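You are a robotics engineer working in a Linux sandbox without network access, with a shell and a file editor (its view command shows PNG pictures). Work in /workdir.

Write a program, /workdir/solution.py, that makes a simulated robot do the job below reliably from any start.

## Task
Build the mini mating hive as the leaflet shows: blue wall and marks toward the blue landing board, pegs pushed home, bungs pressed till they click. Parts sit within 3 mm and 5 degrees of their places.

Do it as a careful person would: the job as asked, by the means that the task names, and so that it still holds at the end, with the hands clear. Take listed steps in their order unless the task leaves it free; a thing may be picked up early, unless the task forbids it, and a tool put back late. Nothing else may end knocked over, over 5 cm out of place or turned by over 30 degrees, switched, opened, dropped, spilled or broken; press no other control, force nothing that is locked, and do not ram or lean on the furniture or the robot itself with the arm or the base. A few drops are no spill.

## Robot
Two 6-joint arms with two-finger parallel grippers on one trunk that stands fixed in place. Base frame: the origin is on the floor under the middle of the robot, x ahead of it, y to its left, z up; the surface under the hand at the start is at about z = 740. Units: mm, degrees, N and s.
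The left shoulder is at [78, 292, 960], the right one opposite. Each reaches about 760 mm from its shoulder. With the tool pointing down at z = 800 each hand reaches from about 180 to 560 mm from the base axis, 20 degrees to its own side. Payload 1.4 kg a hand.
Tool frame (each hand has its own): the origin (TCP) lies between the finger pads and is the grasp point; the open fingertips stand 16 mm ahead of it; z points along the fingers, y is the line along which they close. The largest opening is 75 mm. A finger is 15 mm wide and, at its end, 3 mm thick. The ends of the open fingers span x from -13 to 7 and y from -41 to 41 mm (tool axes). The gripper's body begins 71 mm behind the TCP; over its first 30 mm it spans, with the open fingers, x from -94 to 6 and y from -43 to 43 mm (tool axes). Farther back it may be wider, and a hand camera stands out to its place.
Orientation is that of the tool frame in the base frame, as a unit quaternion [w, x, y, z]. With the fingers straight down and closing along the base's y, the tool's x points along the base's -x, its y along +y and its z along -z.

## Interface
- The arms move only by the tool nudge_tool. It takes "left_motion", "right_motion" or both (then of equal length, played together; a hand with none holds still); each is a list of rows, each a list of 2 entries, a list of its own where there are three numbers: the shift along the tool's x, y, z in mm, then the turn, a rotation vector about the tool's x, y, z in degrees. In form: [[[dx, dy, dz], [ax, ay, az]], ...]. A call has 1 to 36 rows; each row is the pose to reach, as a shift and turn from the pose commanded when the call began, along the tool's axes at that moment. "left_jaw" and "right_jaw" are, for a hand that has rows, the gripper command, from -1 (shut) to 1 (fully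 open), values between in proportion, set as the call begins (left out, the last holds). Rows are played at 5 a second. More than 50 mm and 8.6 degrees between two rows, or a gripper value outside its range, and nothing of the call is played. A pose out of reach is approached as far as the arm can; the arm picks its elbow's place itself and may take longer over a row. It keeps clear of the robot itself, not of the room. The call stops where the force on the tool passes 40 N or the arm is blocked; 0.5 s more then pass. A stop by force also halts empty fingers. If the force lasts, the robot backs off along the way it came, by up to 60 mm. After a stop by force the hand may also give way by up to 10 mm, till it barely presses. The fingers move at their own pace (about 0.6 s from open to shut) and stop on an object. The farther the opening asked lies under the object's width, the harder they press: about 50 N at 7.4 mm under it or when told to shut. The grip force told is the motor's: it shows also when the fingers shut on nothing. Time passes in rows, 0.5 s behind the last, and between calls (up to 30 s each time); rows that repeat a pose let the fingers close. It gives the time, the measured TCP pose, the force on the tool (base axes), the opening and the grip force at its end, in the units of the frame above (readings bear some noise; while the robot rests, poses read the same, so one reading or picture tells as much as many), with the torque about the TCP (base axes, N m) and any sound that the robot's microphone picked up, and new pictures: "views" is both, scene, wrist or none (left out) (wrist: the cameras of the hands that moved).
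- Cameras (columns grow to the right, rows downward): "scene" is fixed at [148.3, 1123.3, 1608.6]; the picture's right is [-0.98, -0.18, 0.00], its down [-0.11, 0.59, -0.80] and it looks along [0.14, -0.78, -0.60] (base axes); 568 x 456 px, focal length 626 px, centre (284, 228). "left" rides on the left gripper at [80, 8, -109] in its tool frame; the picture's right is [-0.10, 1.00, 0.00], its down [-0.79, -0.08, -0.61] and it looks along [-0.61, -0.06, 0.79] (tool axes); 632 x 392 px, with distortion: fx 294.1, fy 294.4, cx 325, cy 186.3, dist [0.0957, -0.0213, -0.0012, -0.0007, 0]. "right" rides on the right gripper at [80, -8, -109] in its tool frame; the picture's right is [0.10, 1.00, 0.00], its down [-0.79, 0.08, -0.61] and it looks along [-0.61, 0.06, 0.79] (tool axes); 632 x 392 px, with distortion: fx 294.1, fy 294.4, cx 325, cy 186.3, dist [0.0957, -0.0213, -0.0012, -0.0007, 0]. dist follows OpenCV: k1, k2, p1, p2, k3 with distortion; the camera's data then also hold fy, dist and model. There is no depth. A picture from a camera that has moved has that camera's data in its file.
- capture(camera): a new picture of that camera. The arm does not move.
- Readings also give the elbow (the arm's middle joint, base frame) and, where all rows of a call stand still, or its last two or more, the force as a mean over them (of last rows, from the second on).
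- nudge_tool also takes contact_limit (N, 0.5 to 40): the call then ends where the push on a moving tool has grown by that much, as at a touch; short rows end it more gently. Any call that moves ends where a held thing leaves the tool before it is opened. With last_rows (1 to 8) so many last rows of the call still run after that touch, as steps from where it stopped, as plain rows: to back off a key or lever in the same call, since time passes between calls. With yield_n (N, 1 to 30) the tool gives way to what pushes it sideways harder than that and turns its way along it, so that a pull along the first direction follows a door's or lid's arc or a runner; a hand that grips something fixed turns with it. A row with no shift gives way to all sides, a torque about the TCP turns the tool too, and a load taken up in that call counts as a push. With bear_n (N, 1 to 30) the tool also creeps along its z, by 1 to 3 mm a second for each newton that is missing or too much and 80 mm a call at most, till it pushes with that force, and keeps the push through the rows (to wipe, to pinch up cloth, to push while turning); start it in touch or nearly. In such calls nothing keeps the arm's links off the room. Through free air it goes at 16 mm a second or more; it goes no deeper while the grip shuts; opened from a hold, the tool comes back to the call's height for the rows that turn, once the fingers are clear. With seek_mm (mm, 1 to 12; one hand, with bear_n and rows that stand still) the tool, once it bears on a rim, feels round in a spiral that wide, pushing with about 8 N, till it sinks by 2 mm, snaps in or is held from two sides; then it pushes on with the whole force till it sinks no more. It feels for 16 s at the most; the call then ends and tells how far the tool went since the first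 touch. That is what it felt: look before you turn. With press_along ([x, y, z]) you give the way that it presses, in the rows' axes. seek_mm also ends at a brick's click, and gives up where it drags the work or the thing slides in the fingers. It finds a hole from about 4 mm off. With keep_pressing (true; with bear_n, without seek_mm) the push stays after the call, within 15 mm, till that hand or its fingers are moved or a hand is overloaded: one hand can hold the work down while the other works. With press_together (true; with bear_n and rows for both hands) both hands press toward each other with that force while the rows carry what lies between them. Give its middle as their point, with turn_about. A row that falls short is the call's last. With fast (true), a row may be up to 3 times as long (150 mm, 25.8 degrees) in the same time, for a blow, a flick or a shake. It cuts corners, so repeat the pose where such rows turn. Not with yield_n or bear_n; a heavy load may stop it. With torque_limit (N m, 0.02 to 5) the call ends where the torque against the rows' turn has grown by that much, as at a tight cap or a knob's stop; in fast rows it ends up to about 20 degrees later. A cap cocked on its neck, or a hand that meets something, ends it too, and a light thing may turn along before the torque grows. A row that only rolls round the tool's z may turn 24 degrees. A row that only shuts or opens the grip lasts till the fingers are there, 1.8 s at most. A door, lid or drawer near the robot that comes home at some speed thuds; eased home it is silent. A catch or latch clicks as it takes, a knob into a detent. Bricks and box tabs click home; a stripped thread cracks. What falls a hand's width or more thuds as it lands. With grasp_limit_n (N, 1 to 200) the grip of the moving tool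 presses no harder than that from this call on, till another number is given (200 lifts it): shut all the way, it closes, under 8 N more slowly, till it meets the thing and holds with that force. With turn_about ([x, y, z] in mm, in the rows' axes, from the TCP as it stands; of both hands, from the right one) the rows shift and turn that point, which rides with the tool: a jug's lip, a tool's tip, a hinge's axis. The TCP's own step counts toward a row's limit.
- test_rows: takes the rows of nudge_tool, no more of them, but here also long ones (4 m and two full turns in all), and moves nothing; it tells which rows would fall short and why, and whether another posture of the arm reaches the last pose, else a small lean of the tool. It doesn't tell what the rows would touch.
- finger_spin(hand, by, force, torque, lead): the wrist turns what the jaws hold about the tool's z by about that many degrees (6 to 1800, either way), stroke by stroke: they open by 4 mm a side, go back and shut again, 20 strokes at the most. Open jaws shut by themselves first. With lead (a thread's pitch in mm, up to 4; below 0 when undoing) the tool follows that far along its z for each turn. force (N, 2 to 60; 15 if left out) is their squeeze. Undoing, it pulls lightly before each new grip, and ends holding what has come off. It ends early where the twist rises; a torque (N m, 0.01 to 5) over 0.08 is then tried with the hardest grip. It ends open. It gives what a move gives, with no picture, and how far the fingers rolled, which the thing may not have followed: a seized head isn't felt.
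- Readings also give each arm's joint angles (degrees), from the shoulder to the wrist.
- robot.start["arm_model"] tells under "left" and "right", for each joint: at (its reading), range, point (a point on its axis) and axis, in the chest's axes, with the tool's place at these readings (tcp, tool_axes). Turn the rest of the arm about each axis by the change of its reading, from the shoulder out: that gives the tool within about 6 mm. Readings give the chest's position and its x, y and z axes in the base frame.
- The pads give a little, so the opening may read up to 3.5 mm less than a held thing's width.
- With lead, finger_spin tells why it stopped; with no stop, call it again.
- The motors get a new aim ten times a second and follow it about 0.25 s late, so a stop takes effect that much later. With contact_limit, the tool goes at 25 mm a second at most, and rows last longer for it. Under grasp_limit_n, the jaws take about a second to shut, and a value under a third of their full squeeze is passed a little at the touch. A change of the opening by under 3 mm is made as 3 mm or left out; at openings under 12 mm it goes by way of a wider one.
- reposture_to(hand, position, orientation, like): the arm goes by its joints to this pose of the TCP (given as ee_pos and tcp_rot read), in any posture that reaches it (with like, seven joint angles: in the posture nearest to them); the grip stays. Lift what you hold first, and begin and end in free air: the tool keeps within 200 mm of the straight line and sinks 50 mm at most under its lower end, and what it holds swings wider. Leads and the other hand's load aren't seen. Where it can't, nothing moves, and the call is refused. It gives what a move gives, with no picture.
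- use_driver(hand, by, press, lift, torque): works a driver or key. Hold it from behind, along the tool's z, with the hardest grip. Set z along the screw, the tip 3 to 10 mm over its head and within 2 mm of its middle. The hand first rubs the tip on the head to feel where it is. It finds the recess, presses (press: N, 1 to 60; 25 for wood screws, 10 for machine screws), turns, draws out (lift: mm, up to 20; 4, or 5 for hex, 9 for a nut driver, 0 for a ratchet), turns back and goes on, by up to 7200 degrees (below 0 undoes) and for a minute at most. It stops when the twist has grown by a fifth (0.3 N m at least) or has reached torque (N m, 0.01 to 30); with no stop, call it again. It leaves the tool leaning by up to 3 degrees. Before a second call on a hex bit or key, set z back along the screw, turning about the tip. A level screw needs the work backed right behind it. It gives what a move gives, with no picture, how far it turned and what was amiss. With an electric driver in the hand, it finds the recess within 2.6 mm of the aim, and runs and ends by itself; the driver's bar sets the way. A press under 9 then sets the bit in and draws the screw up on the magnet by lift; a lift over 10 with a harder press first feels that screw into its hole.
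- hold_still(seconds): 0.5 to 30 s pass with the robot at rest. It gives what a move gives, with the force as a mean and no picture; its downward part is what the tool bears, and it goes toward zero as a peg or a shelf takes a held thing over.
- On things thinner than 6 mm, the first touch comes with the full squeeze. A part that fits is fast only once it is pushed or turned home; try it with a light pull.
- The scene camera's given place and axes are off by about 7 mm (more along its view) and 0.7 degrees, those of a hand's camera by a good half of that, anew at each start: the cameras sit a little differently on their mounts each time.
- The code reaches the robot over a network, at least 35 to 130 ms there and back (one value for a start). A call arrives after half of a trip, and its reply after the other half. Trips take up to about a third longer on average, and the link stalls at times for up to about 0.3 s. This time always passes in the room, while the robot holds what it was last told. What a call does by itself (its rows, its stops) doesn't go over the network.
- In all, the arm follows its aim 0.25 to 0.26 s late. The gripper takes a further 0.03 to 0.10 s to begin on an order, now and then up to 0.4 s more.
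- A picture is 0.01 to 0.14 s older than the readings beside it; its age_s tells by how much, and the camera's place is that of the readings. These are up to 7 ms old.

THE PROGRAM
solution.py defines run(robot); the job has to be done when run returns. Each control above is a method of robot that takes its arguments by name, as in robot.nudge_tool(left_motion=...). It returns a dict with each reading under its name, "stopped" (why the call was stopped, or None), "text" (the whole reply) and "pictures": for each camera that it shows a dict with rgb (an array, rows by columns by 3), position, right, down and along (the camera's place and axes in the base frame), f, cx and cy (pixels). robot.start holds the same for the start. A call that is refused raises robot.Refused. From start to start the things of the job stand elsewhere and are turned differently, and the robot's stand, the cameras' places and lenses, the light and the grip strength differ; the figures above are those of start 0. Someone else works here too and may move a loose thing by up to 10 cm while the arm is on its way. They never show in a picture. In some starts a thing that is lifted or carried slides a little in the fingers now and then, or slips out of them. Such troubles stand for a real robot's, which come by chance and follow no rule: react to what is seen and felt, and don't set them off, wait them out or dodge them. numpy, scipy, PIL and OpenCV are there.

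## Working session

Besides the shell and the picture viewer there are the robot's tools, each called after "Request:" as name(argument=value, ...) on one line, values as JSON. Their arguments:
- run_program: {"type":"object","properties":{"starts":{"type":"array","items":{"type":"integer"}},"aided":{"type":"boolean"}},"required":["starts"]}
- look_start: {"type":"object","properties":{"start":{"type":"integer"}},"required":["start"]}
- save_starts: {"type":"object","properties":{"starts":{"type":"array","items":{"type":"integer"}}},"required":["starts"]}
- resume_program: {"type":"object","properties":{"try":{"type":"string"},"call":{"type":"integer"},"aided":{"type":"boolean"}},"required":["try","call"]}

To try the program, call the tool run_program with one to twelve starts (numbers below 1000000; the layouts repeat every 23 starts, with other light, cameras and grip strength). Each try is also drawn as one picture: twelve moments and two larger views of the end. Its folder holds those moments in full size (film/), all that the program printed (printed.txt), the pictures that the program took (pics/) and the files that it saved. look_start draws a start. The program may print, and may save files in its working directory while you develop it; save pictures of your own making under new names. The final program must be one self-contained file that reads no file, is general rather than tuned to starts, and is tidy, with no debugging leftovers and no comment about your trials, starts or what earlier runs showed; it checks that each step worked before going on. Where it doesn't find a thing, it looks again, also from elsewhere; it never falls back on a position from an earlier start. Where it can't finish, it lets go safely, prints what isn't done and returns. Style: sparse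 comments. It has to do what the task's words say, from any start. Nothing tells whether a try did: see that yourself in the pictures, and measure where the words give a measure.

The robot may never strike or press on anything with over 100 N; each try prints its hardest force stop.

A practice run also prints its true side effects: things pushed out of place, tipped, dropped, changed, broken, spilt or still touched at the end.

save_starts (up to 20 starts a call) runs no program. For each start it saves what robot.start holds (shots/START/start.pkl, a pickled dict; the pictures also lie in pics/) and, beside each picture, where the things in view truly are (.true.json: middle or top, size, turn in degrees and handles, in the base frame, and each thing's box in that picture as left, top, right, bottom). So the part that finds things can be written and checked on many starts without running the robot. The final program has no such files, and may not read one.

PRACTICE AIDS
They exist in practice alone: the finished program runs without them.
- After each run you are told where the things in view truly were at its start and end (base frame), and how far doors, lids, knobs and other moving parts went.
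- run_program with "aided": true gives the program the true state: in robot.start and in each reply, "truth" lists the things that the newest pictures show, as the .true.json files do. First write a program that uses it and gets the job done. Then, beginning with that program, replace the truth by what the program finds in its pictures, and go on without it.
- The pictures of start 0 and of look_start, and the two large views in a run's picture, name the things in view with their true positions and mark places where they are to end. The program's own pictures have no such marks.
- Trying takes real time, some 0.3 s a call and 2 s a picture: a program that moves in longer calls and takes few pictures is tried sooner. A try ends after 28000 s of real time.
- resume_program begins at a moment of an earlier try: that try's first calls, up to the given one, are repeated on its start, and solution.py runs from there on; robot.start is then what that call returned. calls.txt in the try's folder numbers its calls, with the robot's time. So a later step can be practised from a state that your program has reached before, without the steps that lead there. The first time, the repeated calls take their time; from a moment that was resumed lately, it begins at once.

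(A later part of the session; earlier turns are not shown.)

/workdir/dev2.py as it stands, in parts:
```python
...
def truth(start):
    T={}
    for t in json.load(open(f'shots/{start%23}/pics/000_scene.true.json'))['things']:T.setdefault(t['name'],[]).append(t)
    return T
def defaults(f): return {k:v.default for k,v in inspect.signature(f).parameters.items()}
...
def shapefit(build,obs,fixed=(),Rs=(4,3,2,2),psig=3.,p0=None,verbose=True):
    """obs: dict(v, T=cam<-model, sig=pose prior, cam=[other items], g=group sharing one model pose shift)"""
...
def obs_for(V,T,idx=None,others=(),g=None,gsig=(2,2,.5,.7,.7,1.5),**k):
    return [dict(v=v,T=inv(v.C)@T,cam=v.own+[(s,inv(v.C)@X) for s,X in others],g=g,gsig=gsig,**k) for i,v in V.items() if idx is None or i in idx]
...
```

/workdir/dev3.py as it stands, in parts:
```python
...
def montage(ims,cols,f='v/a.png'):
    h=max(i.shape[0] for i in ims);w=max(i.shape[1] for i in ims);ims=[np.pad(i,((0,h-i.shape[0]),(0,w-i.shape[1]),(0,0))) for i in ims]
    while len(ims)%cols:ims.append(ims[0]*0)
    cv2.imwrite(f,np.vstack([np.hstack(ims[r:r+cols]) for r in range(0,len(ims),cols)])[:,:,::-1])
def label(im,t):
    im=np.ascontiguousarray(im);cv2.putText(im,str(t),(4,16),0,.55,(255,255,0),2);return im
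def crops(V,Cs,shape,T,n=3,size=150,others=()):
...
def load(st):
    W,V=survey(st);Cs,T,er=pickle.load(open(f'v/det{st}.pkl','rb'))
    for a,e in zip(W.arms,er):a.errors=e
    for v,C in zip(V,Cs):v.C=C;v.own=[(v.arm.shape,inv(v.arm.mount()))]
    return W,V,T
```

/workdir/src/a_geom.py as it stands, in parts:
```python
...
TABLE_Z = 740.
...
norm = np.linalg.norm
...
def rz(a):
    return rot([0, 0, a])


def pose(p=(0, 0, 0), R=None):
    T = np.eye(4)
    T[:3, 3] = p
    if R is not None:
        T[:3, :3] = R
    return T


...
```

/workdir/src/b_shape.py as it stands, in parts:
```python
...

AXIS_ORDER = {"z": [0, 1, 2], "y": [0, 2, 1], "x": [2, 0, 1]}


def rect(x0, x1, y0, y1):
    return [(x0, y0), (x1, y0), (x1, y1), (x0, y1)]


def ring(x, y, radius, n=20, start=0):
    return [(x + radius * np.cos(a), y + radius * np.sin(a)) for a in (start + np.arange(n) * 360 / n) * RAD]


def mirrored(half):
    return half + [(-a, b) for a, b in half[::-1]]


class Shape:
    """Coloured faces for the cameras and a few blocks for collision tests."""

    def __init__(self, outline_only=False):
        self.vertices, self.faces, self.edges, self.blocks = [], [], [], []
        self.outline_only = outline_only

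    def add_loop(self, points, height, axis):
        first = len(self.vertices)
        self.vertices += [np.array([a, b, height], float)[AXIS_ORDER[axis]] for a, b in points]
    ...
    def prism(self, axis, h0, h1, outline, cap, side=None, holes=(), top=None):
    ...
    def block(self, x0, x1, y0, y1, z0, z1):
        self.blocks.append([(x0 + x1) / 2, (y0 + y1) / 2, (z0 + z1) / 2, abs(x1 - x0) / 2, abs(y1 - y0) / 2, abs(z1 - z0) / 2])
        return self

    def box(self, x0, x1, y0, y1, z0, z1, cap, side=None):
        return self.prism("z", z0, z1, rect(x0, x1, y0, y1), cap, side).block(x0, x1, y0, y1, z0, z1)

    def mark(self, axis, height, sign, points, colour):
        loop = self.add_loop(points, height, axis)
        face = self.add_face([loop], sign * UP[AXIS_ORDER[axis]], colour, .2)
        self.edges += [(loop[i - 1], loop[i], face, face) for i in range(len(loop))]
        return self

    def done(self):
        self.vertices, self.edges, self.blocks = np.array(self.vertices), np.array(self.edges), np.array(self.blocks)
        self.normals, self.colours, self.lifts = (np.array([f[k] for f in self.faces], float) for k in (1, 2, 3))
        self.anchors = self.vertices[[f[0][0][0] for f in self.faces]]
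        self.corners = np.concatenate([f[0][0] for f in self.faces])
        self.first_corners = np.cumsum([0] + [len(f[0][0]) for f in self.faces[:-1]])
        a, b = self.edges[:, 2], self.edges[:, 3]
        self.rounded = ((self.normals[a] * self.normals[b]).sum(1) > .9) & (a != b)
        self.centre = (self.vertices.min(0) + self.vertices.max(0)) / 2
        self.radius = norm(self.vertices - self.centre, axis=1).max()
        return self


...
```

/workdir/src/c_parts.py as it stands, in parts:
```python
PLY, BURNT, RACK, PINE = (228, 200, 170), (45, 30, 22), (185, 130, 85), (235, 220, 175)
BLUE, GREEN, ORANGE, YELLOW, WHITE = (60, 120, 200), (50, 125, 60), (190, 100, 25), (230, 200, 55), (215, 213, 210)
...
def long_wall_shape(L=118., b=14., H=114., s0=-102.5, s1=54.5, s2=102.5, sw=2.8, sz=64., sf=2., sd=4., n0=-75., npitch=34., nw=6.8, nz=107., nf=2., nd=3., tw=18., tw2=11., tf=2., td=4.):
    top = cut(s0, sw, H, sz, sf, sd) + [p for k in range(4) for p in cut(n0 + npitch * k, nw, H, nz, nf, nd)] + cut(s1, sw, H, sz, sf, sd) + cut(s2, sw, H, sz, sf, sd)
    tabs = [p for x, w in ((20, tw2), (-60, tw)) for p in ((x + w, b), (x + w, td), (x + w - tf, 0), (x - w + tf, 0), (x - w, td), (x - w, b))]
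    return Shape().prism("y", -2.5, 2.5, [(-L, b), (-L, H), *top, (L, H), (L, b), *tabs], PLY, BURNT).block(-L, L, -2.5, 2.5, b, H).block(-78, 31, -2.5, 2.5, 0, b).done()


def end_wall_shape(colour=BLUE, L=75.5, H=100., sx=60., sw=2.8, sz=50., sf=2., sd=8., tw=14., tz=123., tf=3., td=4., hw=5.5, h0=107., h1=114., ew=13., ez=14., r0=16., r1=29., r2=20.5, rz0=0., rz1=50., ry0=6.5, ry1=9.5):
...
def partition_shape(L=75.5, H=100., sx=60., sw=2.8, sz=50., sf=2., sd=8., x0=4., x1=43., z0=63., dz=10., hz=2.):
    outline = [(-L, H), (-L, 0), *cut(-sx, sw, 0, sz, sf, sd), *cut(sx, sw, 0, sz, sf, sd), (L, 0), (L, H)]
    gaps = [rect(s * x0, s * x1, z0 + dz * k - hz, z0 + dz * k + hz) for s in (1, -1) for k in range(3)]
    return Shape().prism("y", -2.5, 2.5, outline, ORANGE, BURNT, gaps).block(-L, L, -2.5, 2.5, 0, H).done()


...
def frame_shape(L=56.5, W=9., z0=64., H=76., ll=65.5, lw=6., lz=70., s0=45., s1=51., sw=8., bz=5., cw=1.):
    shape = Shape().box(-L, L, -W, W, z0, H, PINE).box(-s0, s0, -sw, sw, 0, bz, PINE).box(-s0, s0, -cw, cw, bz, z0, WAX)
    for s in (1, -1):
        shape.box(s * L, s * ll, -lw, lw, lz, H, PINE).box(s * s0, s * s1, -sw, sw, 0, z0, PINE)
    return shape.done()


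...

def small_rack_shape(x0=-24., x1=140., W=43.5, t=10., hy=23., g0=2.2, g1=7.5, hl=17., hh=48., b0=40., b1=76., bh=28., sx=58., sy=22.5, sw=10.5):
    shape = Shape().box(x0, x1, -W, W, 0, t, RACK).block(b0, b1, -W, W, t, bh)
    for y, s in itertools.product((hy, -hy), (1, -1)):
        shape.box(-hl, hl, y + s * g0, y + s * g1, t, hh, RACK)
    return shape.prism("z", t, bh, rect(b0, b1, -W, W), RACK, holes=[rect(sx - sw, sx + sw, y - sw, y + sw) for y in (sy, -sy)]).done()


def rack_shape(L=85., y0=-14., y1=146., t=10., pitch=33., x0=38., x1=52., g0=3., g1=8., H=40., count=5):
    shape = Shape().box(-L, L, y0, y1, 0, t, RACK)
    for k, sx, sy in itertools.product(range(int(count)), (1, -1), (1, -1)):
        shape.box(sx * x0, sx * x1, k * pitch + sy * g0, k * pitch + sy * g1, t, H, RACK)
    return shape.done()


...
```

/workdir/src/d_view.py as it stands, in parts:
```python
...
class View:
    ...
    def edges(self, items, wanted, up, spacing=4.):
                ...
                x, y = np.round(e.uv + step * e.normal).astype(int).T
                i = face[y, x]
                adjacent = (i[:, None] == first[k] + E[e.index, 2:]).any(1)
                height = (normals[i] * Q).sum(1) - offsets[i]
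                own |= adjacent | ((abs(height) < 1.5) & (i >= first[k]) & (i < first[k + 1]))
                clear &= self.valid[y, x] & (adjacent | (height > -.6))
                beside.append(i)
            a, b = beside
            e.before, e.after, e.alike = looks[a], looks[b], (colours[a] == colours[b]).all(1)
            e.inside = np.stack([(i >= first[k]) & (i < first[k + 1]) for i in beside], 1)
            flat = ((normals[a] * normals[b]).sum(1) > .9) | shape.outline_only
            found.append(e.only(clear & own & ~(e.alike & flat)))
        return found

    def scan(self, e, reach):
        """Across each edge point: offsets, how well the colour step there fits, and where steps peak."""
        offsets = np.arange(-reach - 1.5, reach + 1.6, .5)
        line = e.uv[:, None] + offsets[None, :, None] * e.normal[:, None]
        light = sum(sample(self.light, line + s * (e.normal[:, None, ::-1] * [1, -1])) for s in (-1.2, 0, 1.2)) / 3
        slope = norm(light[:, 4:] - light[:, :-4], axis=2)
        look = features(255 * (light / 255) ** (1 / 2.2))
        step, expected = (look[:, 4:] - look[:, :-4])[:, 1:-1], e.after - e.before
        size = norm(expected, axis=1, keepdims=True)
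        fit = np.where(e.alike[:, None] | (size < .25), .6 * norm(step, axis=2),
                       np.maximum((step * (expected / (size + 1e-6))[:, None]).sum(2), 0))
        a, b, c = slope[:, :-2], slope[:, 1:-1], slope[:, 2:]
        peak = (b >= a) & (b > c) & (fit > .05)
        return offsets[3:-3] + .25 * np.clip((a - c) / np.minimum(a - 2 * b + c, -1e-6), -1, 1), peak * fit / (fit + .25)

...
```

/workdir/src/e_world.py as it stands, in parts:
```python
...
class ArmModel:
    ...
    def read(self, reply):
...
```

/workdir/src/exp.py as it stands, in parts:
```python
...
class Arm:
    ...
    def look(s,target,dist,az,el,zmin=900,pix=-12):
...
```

View /workdir/v/a.png

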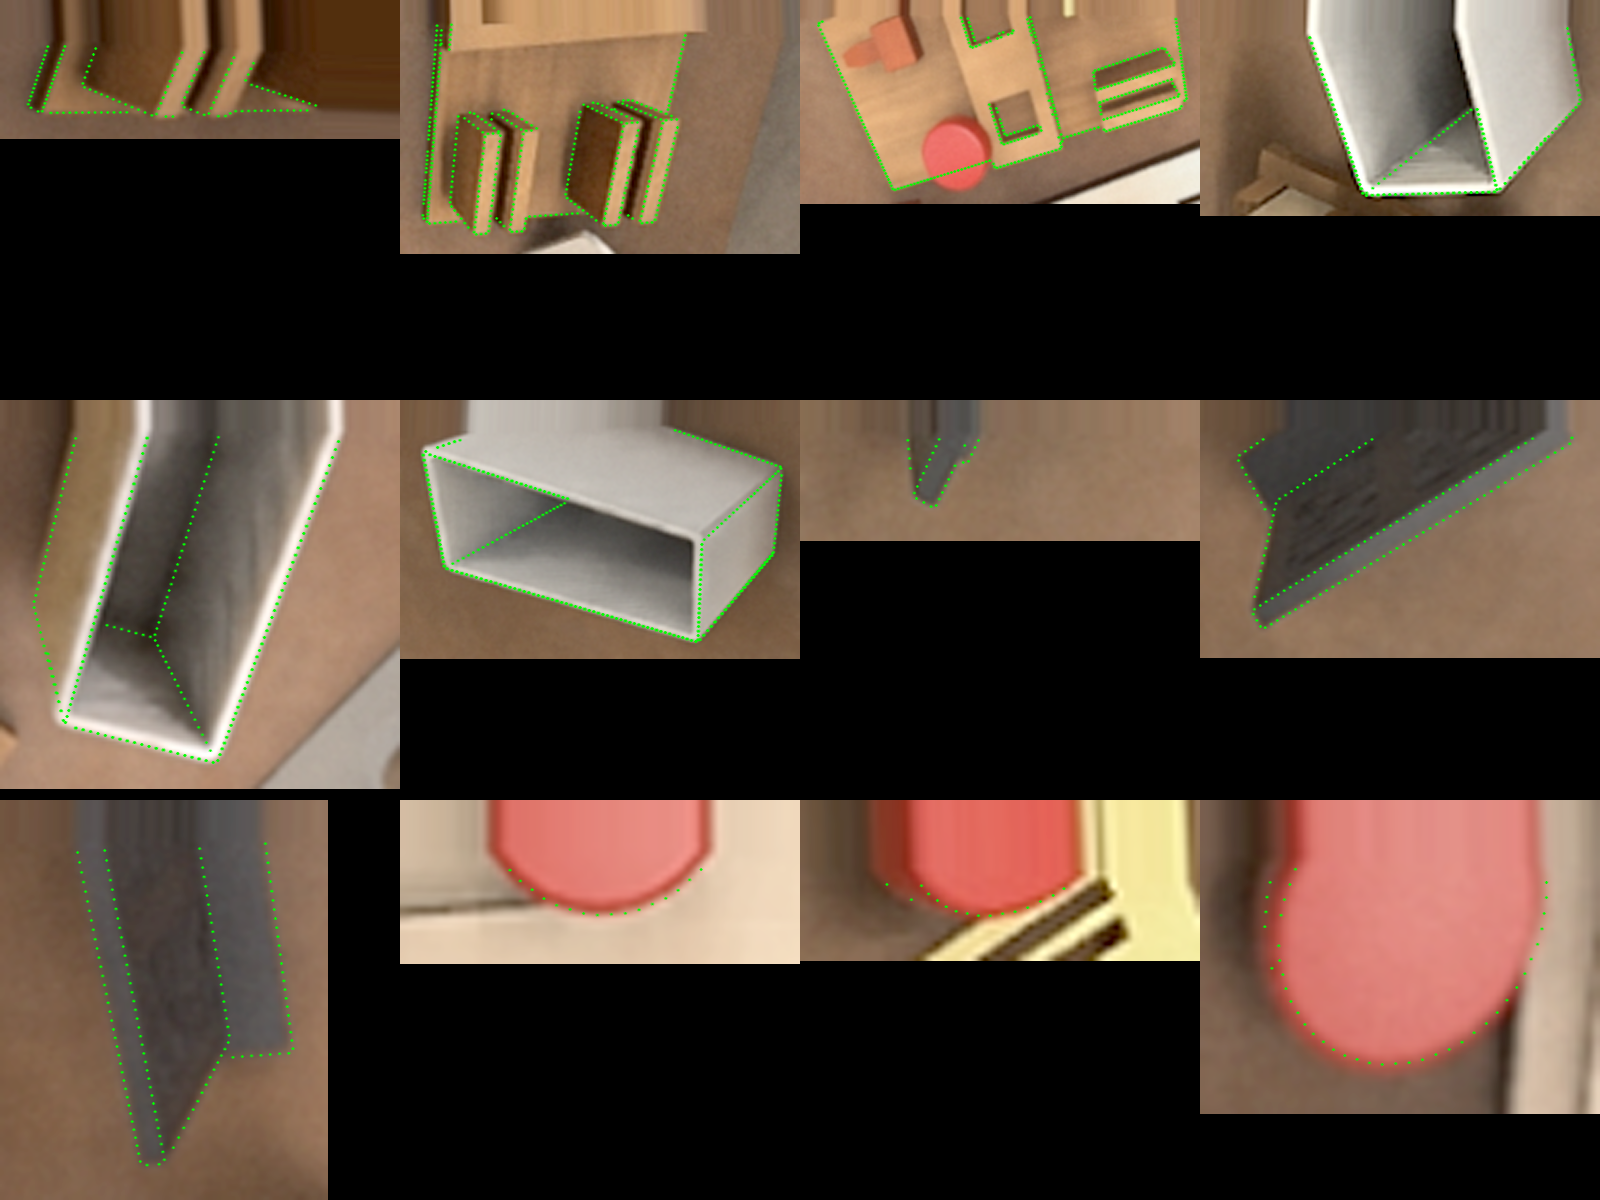

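```bash
cd /workdir && python3 - <<'EOF'
import re
s=open('src/d_view.py').read()
s=s.replace("""            e.before, e.after, e.alike = looks[a], looks[b], (colours[a] == colours[b]).all(1)
""","""            alike, step = (colours[a] == colours[b]).all(1), looks[b] - looks[a]
            size = norm(step, axis=1)
            e.step = step / (size[:, None] + 1e-6) * np.where(alike, abs((normals[a] - normals[b]) @ up) > .6, size > .25)[:, None]
""").replace("~(e.alike & flat)","~(alike & flat)")
s=s.replace("""        step, expected = (look[:, 4:] - look[:, :-4])[:, 1:-1], e.after - e.before
        size = norm(expected, axis=1, keepdims=True)
        fit = np.where(e.alike[:, None] | (size < .25), .6 * norm(step, axis=2),
                       np.maximum((step * (expected / (size + 1e-6))[:, None]).sum(2), 0))
""","""        step = (look[:, 4:] - look[:, :-4])[:, 1:-1]
        fit = np.where(e.step.any(1)[:, None], np.maximum((step * e.step[:, None]).sum(2), 0), .6 * norm(step, axis=2))
""")
open('src/d_view.py','w').write(s)
s=open('src/c_parts.py').read()
a=s.index('def small_rack_shape');b=s.index('def rack_shape')
s=s[:a]+'''def small_rack_shape():
    shape = Shape().box(-24, 140, -44, 44, 0, 10, RACK).block(40, 76, -44, 44, 10, 25)
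    for y, s in itertools.product((26, -20), (1, -1)):
        shape.box(-17, 17, y + s * 3.8, y + s * 9, 10, 50, RACK)
    return shape.prism("z", 10, 25, rect(40, 76, -44, 44), RACK, holes=[rect(47.5, 68.5, y - 10.5, y + 10.5) for y in (23, -23)]).done()


'''+s[b:]
open('src/c_parts.py','w').write(s)
EOF
cat > g3.py <<'EOF'
exec(open('dev3.py').read())
for k,x in truth(0).items():print(k,{a:b for a,b in x[0].items() if a not in('name','box')})
D={st:load(st) for st in (15,0,9,11,21,2,5,20)}
def obs(name,sts,dmax=420,others=(),**k):
    o=[]
    for st in sts:
        W,V,T=D[st]
        o+=obs_for({i:v for i,v in enumerate(V) if norm(v.C[:3,3]-T[name][:3,3])<dmax},T[name],others=[(s,T[n]) for n,s in others if n!=name],g=(st,name),sig=(.7,.7,.7,.2,.2,.2),**k)
    return o
flat_=dict(gsig=(2,2,.1,.1,.1,1.5));ims=[]
def fit(name,f,o,**k):
    print(name,end=': ');p=shapefit(f,o,**k);return p
fit('cup',cup_shape,obs('cup',D,**flat_),Rs=(3,2,2,2))
fit('lad',ladder_shape,obs('ladder',D,**flat_))
fit('bung',bung_shape,obs('bung0',D,gsig=(2,2,2,3,3,1.5))+obs('bung1',D,gsig=(2,2,2,3,3,1.5)))
fit('peg',peg_shape,obs('peg0',D,gsig=(2,2,2,3,3,3)))
fit('slide',slide_shape,obs('yellow',D,gsig=(2,2,2,3,3,3)))
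OT=[('blue',end_wall_shape()),('green',end_wall_shape(GREEN)),('orange',partition_shape()),('long0',long_wall_shape()),('long1',long_wall_shape()),('wall_rack',rack_shape())]
st=dict(gsig=(2,2,.2,1,.2,1),others=OT,dmax=480)
fit('rack',rack_shape,obs('wall_rack',D,**st),fixed=('count',))
fit('blue',end_wall_shape,obs('blue',D,**st))
fit('green',end_wall_shape,obs('green',D,**st),p0=dict(defaults(end_wall_shape),colour=GREEN))
fit('part',partition_shape,obs('orange',D,**st))
fit('long',long_wall_shape,obs('long1',D,**st)+obs('long0',D,**st))
OT=[(f'frame{k}',frame_shape()) for k in range(4)]+[('frame_rack',rack_shape(60,-19,133,10,38,40,52,9,14,33,4))];st['others']=OT
fit('frame',frame_shape,obs('frame0',D,**st)+obs('frame3',D,**st))
fit('frack',rack_shape,obs('frame_rack',D,**st),fixed=('count',),p0=dict(zip(defaults(rack_shape),(60.,-19.,133.,10.,38.,40.,52.,9.,14.,33.,4))))
fit('lid',lid_shape,obs('lid',D,**flat_));fit('cover',cover_shape,obs('cover',D,**flat_));fit('screen',screen_shape,obs('screen',D,**flat_))
EOF
python3 g3.py
```

```text
hive floor {'centre': [395.0, 73.0, 747.0], 'size': [275.0, 170.0, 15.0], 'yaw': -91.0, 'tilt': 0, 'foot_top_z': [740.0, 755.0]}
long side wall {'centre': [475.0, 361.0, 807.0], 'size': [236.0, 5.0, 114.0], 'yaw': -96.0, 'tilt': 0, 'foot_top_z': [750.0, 863.0]}
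entrance wall {'centre': [373.0, 372.0, 811.0], 'size': [151.0, 12.0, 123.0], 'yaw': -96.0, 'tilt': 0, 'foot_top_z': [750.0, 873.0]}
vent wall {'centre': [406.0, 369.0, 811.0], 'size': [151.0, 12.0, 123.0], 'yaw': -96.0, 'tilt': 0, 'foot_top_z': [750.0, 873.0]}
feeder partition {'centre': [442.0, 365.0, 800.0], 'size': [151.0, 5.0, 100.0], 'yaw': -96.0, 'tilt': 0, 'foot_top_z': [750.0, 850.0]}
floor screen {'centre': [229.0, 190.0, 750.0], 'size': [100.0, 70.0, 20.0], 'yaw': 6.0, 'tilt': 0, 'foot_top_z': [740.0, 760.0]}
feeder cup {'centre': [485.0, -299.0, 788.0], 'size': [82.0, 39.0, 97.0], 'yaw': -70.0, 'tilt': 0, 'foot_top_z': [740.0, 837.0]}
feeder ladder {'centre': [490.0, -427.0, 789.0], 'size': [72.0, 30.0, 99.0], 'yaw': 71.0, 'tilt': 0, 'foot_top_z': [740.0, 839.0]}
mini frame {'centre': [491.0, -163.0, 788.0], 'size': [131.0, 18.0, 76.0], 'yaw': -91.0, 'tilt': 0, 'foot_top_z': [750.0, 826.0]}
entrance slide {'centre': [211.0, 104.0, 798.0], 'size': [40.0, 20.0, 96.0], 'yaw': -96.0, 'tilt': 1, 'foot_top_z': [750.0, 846.0]}
vent slide {'centre': [540.0, 148.0, 744.0], 'size': [40.0, 20.0, 96.0], 'yaw': 4.0, 'tilt': 77, 'foot_top_z': [723.0, 765.0]}
inner cover {'centre': [333.0, -209.0, 751.0], 'size': [226.0, 135.0, 23.0], 'yaw': -95.0, 'tilt': 0, 'foot_top_z': [740.0, 763.0]}
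cup: L=40.89 W=19.37 H=96.38(±0.3) t=2.68 L0=40.04(±0.2) W0=18.81(±0.2)
inl [0.65 0.78 0.84 0.89 0.95] 18
lad: L=36.90 W=15.75 t=2.60(±0.4) pl=33.25 pw=2.02 H=98.87(±0.3)
inl [0.73 0.77 0.85 0.89 0.99] 26
bung: R=16.52 H=14.31(±0.2) r0=9.76(±0.3) r1=8.33(±0.2) S=12.07(±0.3)
inl [0.58 0.8  0.87 0.94 1.  ] 70
peg: hl=15.42(±0.2) hw=9.74 H=19.74(±0.4) tl=23.77(±0.3) tw=4.89 tn=15.19(±1.3) te=3.12(±0.3) z0=-2.13(±0.6) z1=4.79(±0.5)
inl [0.02 0.33 0.86 0.92 0.98] 34
slide: W=20.07 t=1.55 H=95.98(±0.3) c=2.46(±1.9) cz=2.60(±2.0) kw=6.80 kd=18.38 k0=72.51(±0.6) k1=95.46(±0.3)
inl [0.   0.76 0.89 0.94 1.  ] 29
rack: L=84.90 y0=-12.24 y1=144.49(±0.5) t=9.22(±0.2) pitch=33.26 x0=38.11 x1=52.09 g0=5.01 g1=10.29 H=43.51(±0.2)
inl [0.3  0.58 0.67 0.76 1.  ] 58
blue: L=75.60 H=99.86(±0.2) sx=60.12 sw=2.93 sz=50.07(±0.4) sf=0.59(±0.4) sd=7.30(±2.8) tw=13.97 tz=122.95(±0.2) tf=2.95(±0.2) td=4.16(±0.4) hw=5.72(±0.2) h0=107.40(±0.3) h1=114.72(±0.3) ew=11.78(±0.3) ez=16.17(±0.3) r0=15.98 r1=29.04 r2=23.40(±0.2) rz0=0.01(±0.7) rz1=50.04(±0.2) ry0=8.22(±0.2) ry1=9.25
inl [0.52 0.74 0.83 0.9  0.99] 57
green: L=75.72 H=99.92(±0.2) sx=60.01 sw=2.81 sz=49.81(±0.6) sf=1.12(±0.7) sd=7.28(±2.8) tw=14.01 tz=122.88(±0.2) tf=2.99(±0.2) td=4.10(±0.4) hw=5.68(±0.2) h0=107.34(±0.3) h1=114.41(±0.3) ew=13.91(±1.5) ez=11.66(±2.7) r0=16.17(±0.2) r1=29.04 r2=23.28(±0.2) rz0=0.84(±2.3) rz1=49.71(±0.3) ry0=7.63(±0.2) ry1=9.72
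inl [0.4  0.65 0.77 0.88 1.  ] 56
part: L=75.63 H=99.72(±0.2) sx=60.01(±0.2) sw=2.87 sz=49.73(±0.7) sf=1.37(±0.7) sd=7.55(±2.7) x0=3.85(±0.3) x1=44.13(±0.2) z0=63.39(±0.3) dz=10.20 hz=2.51
inl [0.41 0.7  0.87 0.97 1.  ] 53
long: L=118.28 b=13.26(±0.3) H=113.85(±0.2) s0=-102.73 s1=54.59 s2=102.68 sw=2.81 sz=63.13(±0.3) sf=2.43 sd=4.05(±0.2) n0=-75.21 npitch=34.07 nw=6.44 nz=106.33(±0.2) nf=1.77 nd=3.43(±0.2) tw=18.02(±0.7) tw2=11.26(±1.1) tf=3.11(±2.4) td=4.68(±2.7)
inl [0.62 0.82 0.87 0.91 1.  ] 87
frame: L=56.53 W=9.10 z0=63.80 H=75.68 ll=65.68 lw=6.13 lz=69.74(±0.2) s0=45.19 s1=50.87 sw=7.89 bz=4.82(±0.2) cw=0.73
inl [0.5  0.81 0.87 0.91 1.  ] 103
frack: L=60.05 y0=-18.84 y1=132.72(±0.2) t=9.20(±0.2) pitch=37.94 x0=40.16 x1=51.66 g0=7.57 g1=15.41 H=33.94(±0.2)
inl [0.22 0.58 0.65 0.73 0.93] 55
lid: L=124.95 W=74.92 t=5.45(±0.2) sx=102.46 sw=3.19 sl=14.68 x0=-57.97 x1=73.96 y1=29.98 r=15.61 hc=2.98 hl=24.55 hw=7.63 H=26.88(±0.2) hx=-91.97 hy=-44.98 hr=15.12
inl [0.77 0.86 0.92 0.94 0.98] 44
cover: L=113.03 W=67.40 t=2.80(±0.2) sx=102.60 sw=3.21 sl=14.73 x0=-58.11 x1=74.04 y1=30.01 R=14.20 r=10.36 H=22.69(±0.2) hx=-92.24 hy=-45.10 hr=14.89
inl [0.69 0.91 0.93 0.95 1.  ] 48
screen: L=49.84 W=34.84 t=3.38(±0.3) fl=24.82 fw=3.78 H=20.01(±0.3) x0=-39.00 dx=6.00 sw=1.38 y0=7.95 y1=26.04
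inl [0.83 0.92 0.96 0.98 1.  ] 41
```

```bash
cd /workdir && cat src/t5.py src/t6.py && cat runs/010_start1/printed.txt | head -40; cat runs/009_start1/printed.txt | head -30
```

```text
def ori(yaw=0,pitch=0,lean=0): return rz(yaw)@ry(-pitch)@rx(lean)@DOWN
def run(robot):
    robot=Logged(robot);W=World();A=ArmModel(W,'left');o=robot.start;A.read(o);S=dict(c=A.q.copy(),o=o);sd=1
    F=[t for t in o['truth'] if t['name']=='hive floor'][0]['centre']
    def play(cs,**kw):
        C=forward(sd,S['c']);rows=[untwist(inv(C)@forward(sd,c)) for c in cs]
        o=robot.nudge_tool(left_motion=[[r[:3].tolist(),r[3:].tolist()] for r in rows],**kw);S['c']=np.array(cs[-1]);A.read(o);S['o']=o;return o
    def go(T,**kw):
        q=inverse(sd,T);c=S['c'];n=int(max(*(np.array(gap(forward(sd,c),T))/[30,6]),1))+1
        return play([c+(q-c)*k/n for k in range(1,n+1)]+[q]*2,**kw)
    go(pose([350,150,1000],ori(0)));go(pose([F[0]-20,F[1],960],ori(0,10)),views='wrist');go(pose([F[0]+20,F[1]+30,930],ori(30,0)),views='wrist')
    go(pose([F[0]+30,F[1],890],ori(0,0)),views='wrist');c0=S['c'].copy()
    amp=np.array([1.3,2.6,2.6,1.9,1.9,1.9]);per=np.array([36,48,44,40,32,28])
    for k in range(1,100):
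        ph=(k/per+.25)%1;play([c0+amp*(1-4*abs(ph-.5))*[1,1,-1,1,1,1]],views='wrist')
    rng=np.random.default_rng(2);d=np.zeros(6)
    for k in range(50):
        d=.6*d+rng.normal(size=6)*amp*.6;d=np.clip(d,-amp*1.3,amp*1.3);c=c0+d;play([(S['c']+c)/2,c],views='wrist')
        if k%5==0:play([c],views='wrist')
def ori(yaw=0,pitch=0,lean=0): return rz(yaw)@ry(-pitch)@rx(lean)@DOWN
def run(robot):
    robot=Logged(robot);W=World();AA=[ArmModel(W,'left'),ArmModel(W,'right')];o=robot.start
    for A in AA:A.read(o);A.c=A.q.copy()
    def play(cs,**kw):
        for A,c in zip(AA,cs):
            C=forward(A.side,A.c);rows=[untwist(inv(C)@forward(A.side,x)) for x in c];kw[A.name+'_motion']=[[r[:3].tolist(),r[3:].tolist()] for r in rows];A.c=np.array(c[-1])
        kw['left_motion']=kw['left_motion'];o=robot.nudge_tool(fast=True,**kw)
        for A in AA:A.read(o)
    def go(Ts):
        play([[A.c+(inverse(A.side,T)-A.c)*min(k,14)/14 for k in range(1,17)] for A,T in zip(AA,Ts)])
    def band(A,q):
        r=np.hypot(*(links(A.side,q)[4][:2,3]-[60,300*A.side]));return np.array([.5,.0036*r,1.1,.7,.8,.8])
    rng=np.random.default_rng(1);R=[];sg=np.array([1,1,-1,1,1,1])
    go([pose([380,300,990],ori(20)),pose([380,-300,990],ori(0))])
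    H=[pose([480,300,930],ori(70)),pose([380,-250,930],ori(0,15))];go(H)
    for trial in range(8):
      for k in (1.,1.4,1.8,2.3):
        gs=[inverse(A.side,pose(rng.uniform(-5,5,3))@h) for A,h in zip(AA,H)];bs=[band(A,g) for A,g in zip(AA,gs)];s=rng.choice([-1,1],6)
        play([[g+b*s*x for x in (1.2,2.2,2.2)] for g,b in zip(gs,bs)]);pre=[A.c-A.q for A in AA];e0=[A.q-g for A,g in zip(AA,gs)]
        last=(-1)**trial;am=[k*last*(-1)**i for i in range(13)]
        if trial>=4:am=am[:8]+[a*f for a,f in zip(am[8:],(.9,.8,.7,.55,.4))]
        play([[g+b*s]+[g]+[g+b*sg*a for a in am]+[g] for g,b in zip(gs,bs)])
        R.append((trial,k,s,bs,pre,e0,[A.q-g for A,g in zip(AA,gs)]))
    pickle.dump(R,open('R.pk','wb'))
```

```bash
cd /workdir && cp src/c_parts.py src/c_param.py && cat > src/c_parts.py <<'EOF'
PLY, BURNT, RACK, PINE = (228, 200, 170), (45, 30, 22), (185, 130, 85), (235, 220, 175)
BLUE, GREEN, ORANGE, YELLOW, WHITE = (60, 120, 200), (50, 125, 60), (190, 100, 25), (230, 200, 55), (215, 213, 210)
RED, BRICK, STEEL, GLASS, BLACK, WAX = (205, 50, 48), (195, 90, 60), (100, 100, 102), (112, 110, 102), (38, 38, 40), (180, 140, 35)
PRINT, ANY = (205, 200, 195), (90, 90, 91)
NOTCHES = (-75, -41, -7, 27)
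COLLARS = ((-58, 0), (74, 30))


def floor_shape():
    slots = [rect(x0, x1, y - 2.8, y + 2.8) for x0, x1 in ((-78.4, -41.6), (8.6, 31.4)) for y in (60, -60)]
    outline, shape = rect(-125, 125, -85, 85), Shape()
    shape.prism("z", 10, 15, outline, PLY, BURNT, slots + [rect(-74.8, 26.8, -35.8, 35.8), rect(58.25, 98.75, -41.75, 41.75)])
    shape.prism("z", 0, 10, outline, PLY, BURNT, slots + [rect(-66, 18, -27, 27)])
    for x0, x1, top in ((-125, -74.8, 15), (-74.8, -66, 10), (18, 26.8, 10), (26.8, 58, 15), (58, 99, 10), (99, 125, 15)):
        shape.block(x0, x1, -42, 42, 0, top)
    for s in (1, -1):
        shape.block(-125, 125, s * 35.8, s * 85, 0, 15).block(-66, 18, s * 27, s * 35.8, 0, 10)
    return shape.box(-150, -125, -45, 45, 0, 15, BLUE, BURNT).done()


def cut(x, half, z0, z1, flare, depth):
    """Outline of a slot from its mouth at z0 to z1, from low x to high x."""
    neck = z0 + np.sign(z1 - z0) * depth
    return [(x - half - flare, z0), (x - half, neck), (x - half, z1), (x + half, z1), (x + half, neck), (x + half + flare, z0)]


def long_wall_shape():
    notches = [p for x in NOTCHES for p in cut(x, 6.45, 114, 106.5, 1.8, 3.5)]
    slots = [cut(x, 2.8, 114, 63.6, 2.4, 4) for x in (-102.5, 54.5, 102.5)]
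    tabs = [p for x, w in ((20, 11), (-60, 18)) for p in ((x + w, 14), (x + w, 4), (x + w - 3, 0), (x - w + 3, 0), (x - w, 4), (x - w, 14))]
    outline = [(-118, 14), (-118, 114), *slots[0], *notches, *slots[1], *slots[2], (118, 114), (118, 14), *tabs]
    shape = Shape().prism("y", -2.5, 2.5, outline, PLY, BURNT).block(-118, 118, -2.5, 2.5, 14, 106.5).grip("y")
    for x0, x1 in ((-118, -81.5), (33.5, 118)):
        shape.block(x0, x1, -2.5, 2.5, 106.5, 114)
    for x in NOTCHES[:3]:
        shape.block(x + 6.5, x + 27.5, -2.5, 2.5, 106.5, 114).grip("x")
    shape.block(-78, -42, -2.5, 2.5, 0, 14).grip("x").block(9, 31, -2.5, 2.5, 0, 14).grip("x")
    return shape.grip("y", -118, 118, -2.5, 2.5, 14, 110).done()


def cross_wall_outline(middle):
    return [(-75.5, 100), (-75.5, 0), *cut(-60, 2.8, 0, 50, 1.5, 5), *middle, *cut(60, 2.8, 0, 50, 1.5, 5), (75.5, 0), (75.5, 100)]


def end_wall_shape(colour):
    outline = cross_wall_outline([(-11.8, 0), (-11.8, 16.2), (11.8, 16.2), (11.8, 0)]) + mirrored([(14, 100), (14, 119), (11, 123)])
    shape = Shape().prism("y", -2.5, 2.5, outline, colour, BURNT, [rect(-5.7, 5.7, 107.4, 114.6)])
    for s in (1, -1):
        guide = [(s * x, y) for x, y in ((23.3, -2.5), (29, -2.5), (29, -9.5), (16, -9.5), (16, -7.8), (23.3, -7.8))]
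        shape.prism("z", 0, 50, guide, PLY)
    shape.block(-75.5, 75.5, -2.5, 2.5, 0, 100).grip("y").block(-14, 14, -2.5, 2.5, 100, 123).grip("xy")
    return shape.block(-29, 29, -9.5, -2.5, 0, 50).done()


def partition_shape():
    gaps = [rect(s * 4, s * 44, z - 2.5, z + 2.5) for s in (1, -1) for z in (63.4, 73.6, 83.8)]
    return Shape().prism("y", -2.5, 2.5, cross_wall_outline([]), ORANGE, BURNT, gaps).block(-75.5, 75.5, -2.5, 2.5, 0, 100).grip("y").done()


def screen_shape():
    gaps = [rect(x - 1.35, x + 1.35, s * 8, s * 26) for x in range(-39, 40, 6) for s in (1, -1)]
    shape = Shape().prism("z", 0, 3.4, rect(-50, 50, -35, 35), STEEL, holes=gaps).block(-50, 50, -35, 35, 0, 3.4).grip("z")
    return shape.box(-25, 25, -3.8, 3.8, 3.4, 20, STEEL).grip("y").done(HALF_TURN)


def cup_shape():
    shape = Shape().prism("z", 0, 97, rect(-40.5, 40.5, -19, 19), WHITE, holes=[rect(-38.4, 38.4, -16.9, 16.9)], top=rect(-41, 41, -19.5, 19.5))
    for s in (1, -1):
        shape.block(s * 38.4, s * 41, -19.5, 19.5, 0, 97).grip("x").block(-41, 41, s * 16.9, s * 19.5, 0, 97).grip("y")
    return shape.block(-41, 41, -19.5, 19.5, 0, 2.6).grip("y", -41, 41, -19.5, 19.5, 0, 97).done(HALF_TURN)


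def ladder_shape():
    shape = Shape().box(-36.5, 36.5, -15.5, 15.5, 0, 3, BLACK).grip("y")
    return shape.box(-33.2, 33.2, -2, 2, 3, 99, BLACK).grip("y").done(HALF_TURN)


def frame_shape():
    shape = Shape().box(-56.5, 56.5, -9, 9, 64, 76, PINE).grip("yz").box(-45, 45, -8, 8, 0, 5, PINE).box(-45, 45, -.8, .8, 5, 64, WAX)
    for s in (1, -1):
        shape.box(s * 56.5, s * 65.5, -6, 6, 70, 76, PINE).box(s * 45, s * 51, -8, 8, 0, 64, PINE).grip("xy")
    return shape.done(HALF_TURN)


def slide_shape(colour):
    vents = [rect(-13, 13, z - 1.2, z + 1.2) for z in (6.5, 12.5)] if colour == WHITE else []
    shape = Shape().prism("y", -1.5, 1.5, mirrored([(17.5, 0), (20, 3), (20, 96)]), colour, holes=vents).block(-20, 20, -1.5, 1.5, 0, 96).grip("xy")
    return shape.box(-7, 7, -18.3, -1.5, 73, 96, colour).grip("x").done()


def top_plate(length, width, thickness, face, edge, holes):
    slots = [rect(x - 3.2, x + 3.2, -14.7, 14.7) for x in (-102.5, 102.5)]
    shape = Shape().prism("z", 0, thickness, rect(-length, length, -width, width), face, edge, slots + holes)
    return shape.block(-length, length, -width, width, 0, thickness).mark("z", thickness, 1, ring(-92, -45, 15, 6), BLUE)


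def cover_shape():
    shape = top_plate(113, 67.5, 3, GLASS, GLASS, [])
    for x, y in COLLARS:
        shape.prism("z", 3, 23, ring(x, y, 14.1), WHITE, GLASS, [ring(x, y, 10.4)]).block(x - 14, x + 14, y - 14, y + 14, 3, 23).grip("xy")
    return shape.done()


def lid_shape():
    return top_plate(125, 75, 5, PLY, BURNT, [ring(x, y, 15.6) for x, y in COLLARS]).box(-21.6, 27.6, -7.5, 7.5, 5, 27, BRICK).grip("xy").done()


def peg_shape():
    shape = Shape().prism("z", 0, 5.5, [(0, -5), (15, -5), (23.5, -3.1), (23.5, 3.1), (15, 5), (0, 5)], BRICK).block(0, 23.5, -5, 5, 0, 5.5).grip("yz")
    return shape.box(-15.5, 0, -10, 10, 0, 20, BRICK).grip("xyz").done()


def bung_shape():
    shape = Shape().prism("z", 0, 14.2, ring(0, 0, 16.5), RED).prism("z", -12, 0, ring(0, 0, 8.3), RED, top=ring(0, 0, 9.8))
    return shape.block(-16.5, 16.5, -16.5, 16.5, 0, 14.2).grip("x").block(-9, 9, -9, 9, -12, 0).grip("x").done()


def small_rack_shape():
    shape = Shape().box(-24, 140, -44, 44, 0, 10, RACK).block(40, 76, -44, 44, 10, 25)
    for y, s in itertools.product((26, -20), (1, -1)):
        shape.box(-17, 17, y + s * 3.8, y + s * 9, 10, 50, RACK)
    return shape.prism("z", 10, 25, rect(40, 76, -44, 44), RACK, holes=[rect(47.5, 68.5, y - 10.5, y + 10.5) for y in (23, -23)]).done()


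def rack_shape(length, rim, pitch, count, post):
    shape, (x0, x1, y0, y1, top) = Shape().box(-length, length, -rim, (count - 1) * pitch + rim, 0, 10, RACK), post
    for k, sx, sy in itertools.product(range(count), (1, -1), (1, -1)):
        shape.box(sx * x0, sx * x1, k * pitch + sy * y0, k * pitch + sy * y1, 10, top, RACK)
    return shape.done()


def leaflet_shape():
    return Shape().prism("y", 0, 3, rect(-210, 210, 0, 297), PRINT).block(-210, 210, 0, 60, 0, 297).done()


def room_shape(table):
    """What surrounds a table with this outline, and the robot's own plate."""
    shape = Shape().prism("z", TABLE_Z - 3, TABLE_Z - 2, rect(-900, 2500, -2500, 2500), ANY, holes=[table])
    return shape.box(-160, 163, -440, 440, 790, 857, ANY).block(0, 1200, -1200, 1200, TABLE_Z - 200, TABLE_Z).done()
EOF
python3 - <<'EOF'
s=open('src/b_shape.py').read()
s=s.replace('''AXIS_ORDER = {"z": [0, 1, 2], "y": [0, 2, 1], "x": [2, 0, 1]}
''','''AXIS_ORDER = {"z": [0, 1, 2], "y": [0, 2, 1], "x": [2, 0, 1]}
HALF_TURN = (0, 180)
''')
s=s.replace('"""Coloured faces for the cameras and a few blocks for collision tests."""','"""Coloured faces for the cameras, a few blocks for collision tests and places to pinch."""')
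s=s.replace("self.vertices, self.faces, self.edges, self.blocks = [], [], [], []","self.vertices, self.faces, self.edges, self.blocks, self.grips = [], [], [], [], []")
s=s.replace('''        self.blocks.append([(x0 + x1) / 2, (y0 + y1) / 2, (z0 + z1) / 2, abs(x1 - x0) / 2, abs(y1 - y0) / 2, abs(z1 - z0) / 2])
        return self
''','''        self.blocks.append(extent(x0, x1, y0, y1, z0, z1))
        return self

    def grip(self, axes, *bounds):
        """The last block, or one with these bounds, can be pinched along these axes."""
        self.grips += [("xyz".index(axis), extent(*bounds) if bounds else self.blocks[-1]) for axis in axes]
        return self
''')
s=s.replace('''class Shape:''','''def extent(x0, x1, y0, y1, z0, z1):
    return np.array([x0 + x1, y0 + y1, z0 + z1, abs(x1 - x0), abs(y1 - y0), abs(z1 - z0)]) / 2


class Shape:''')
s=s.replace('''    def done(self):
''','''    def done(self, turns=(0,)):
        """The shape looks the same after these turns about its z."""
        self.turns = np.array([pose(R=rz(a)) for a in turns])
''')
open('src/b_shape.py','w').write(s)
s=open('src/c_parts.py').read()
s=s.replace('''.block(-118, 118, -2.5, 2.5, 14, 106.5).grip("y")''','''.block(-118, 118, -2.5, 2.5, 14, 106.5)''')
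open('src/c_parts.py','w').write(s)
EOF
cat > g1.py <<'EOF'
exec(open('dev3.py').read())
ims=[]
for st in (0,5,15,3):
    W,V,T=load(st);ims.append(label(crops(V,[v.C for v in V],slide_shape(WHITE),T['white' if st in(0,5) else 'yellow'],3,300),st))
W,V,T=load(5);ims.append(crops(V,[v.C for v in V],rack_shape(85,12.5,33.2,5,(38,52,5,10.3,43.5)),T['wall_rack'],3,300))
ims.append(crops(V,[v.C for v in V],rack_shape(60,19,38,4,(40,52,9,15,34)),T['frame_rack'],3,300))
montage(ims,2)
EOF
rm -f v/a.png; python3 g1.py
```

```text
(no output)
```

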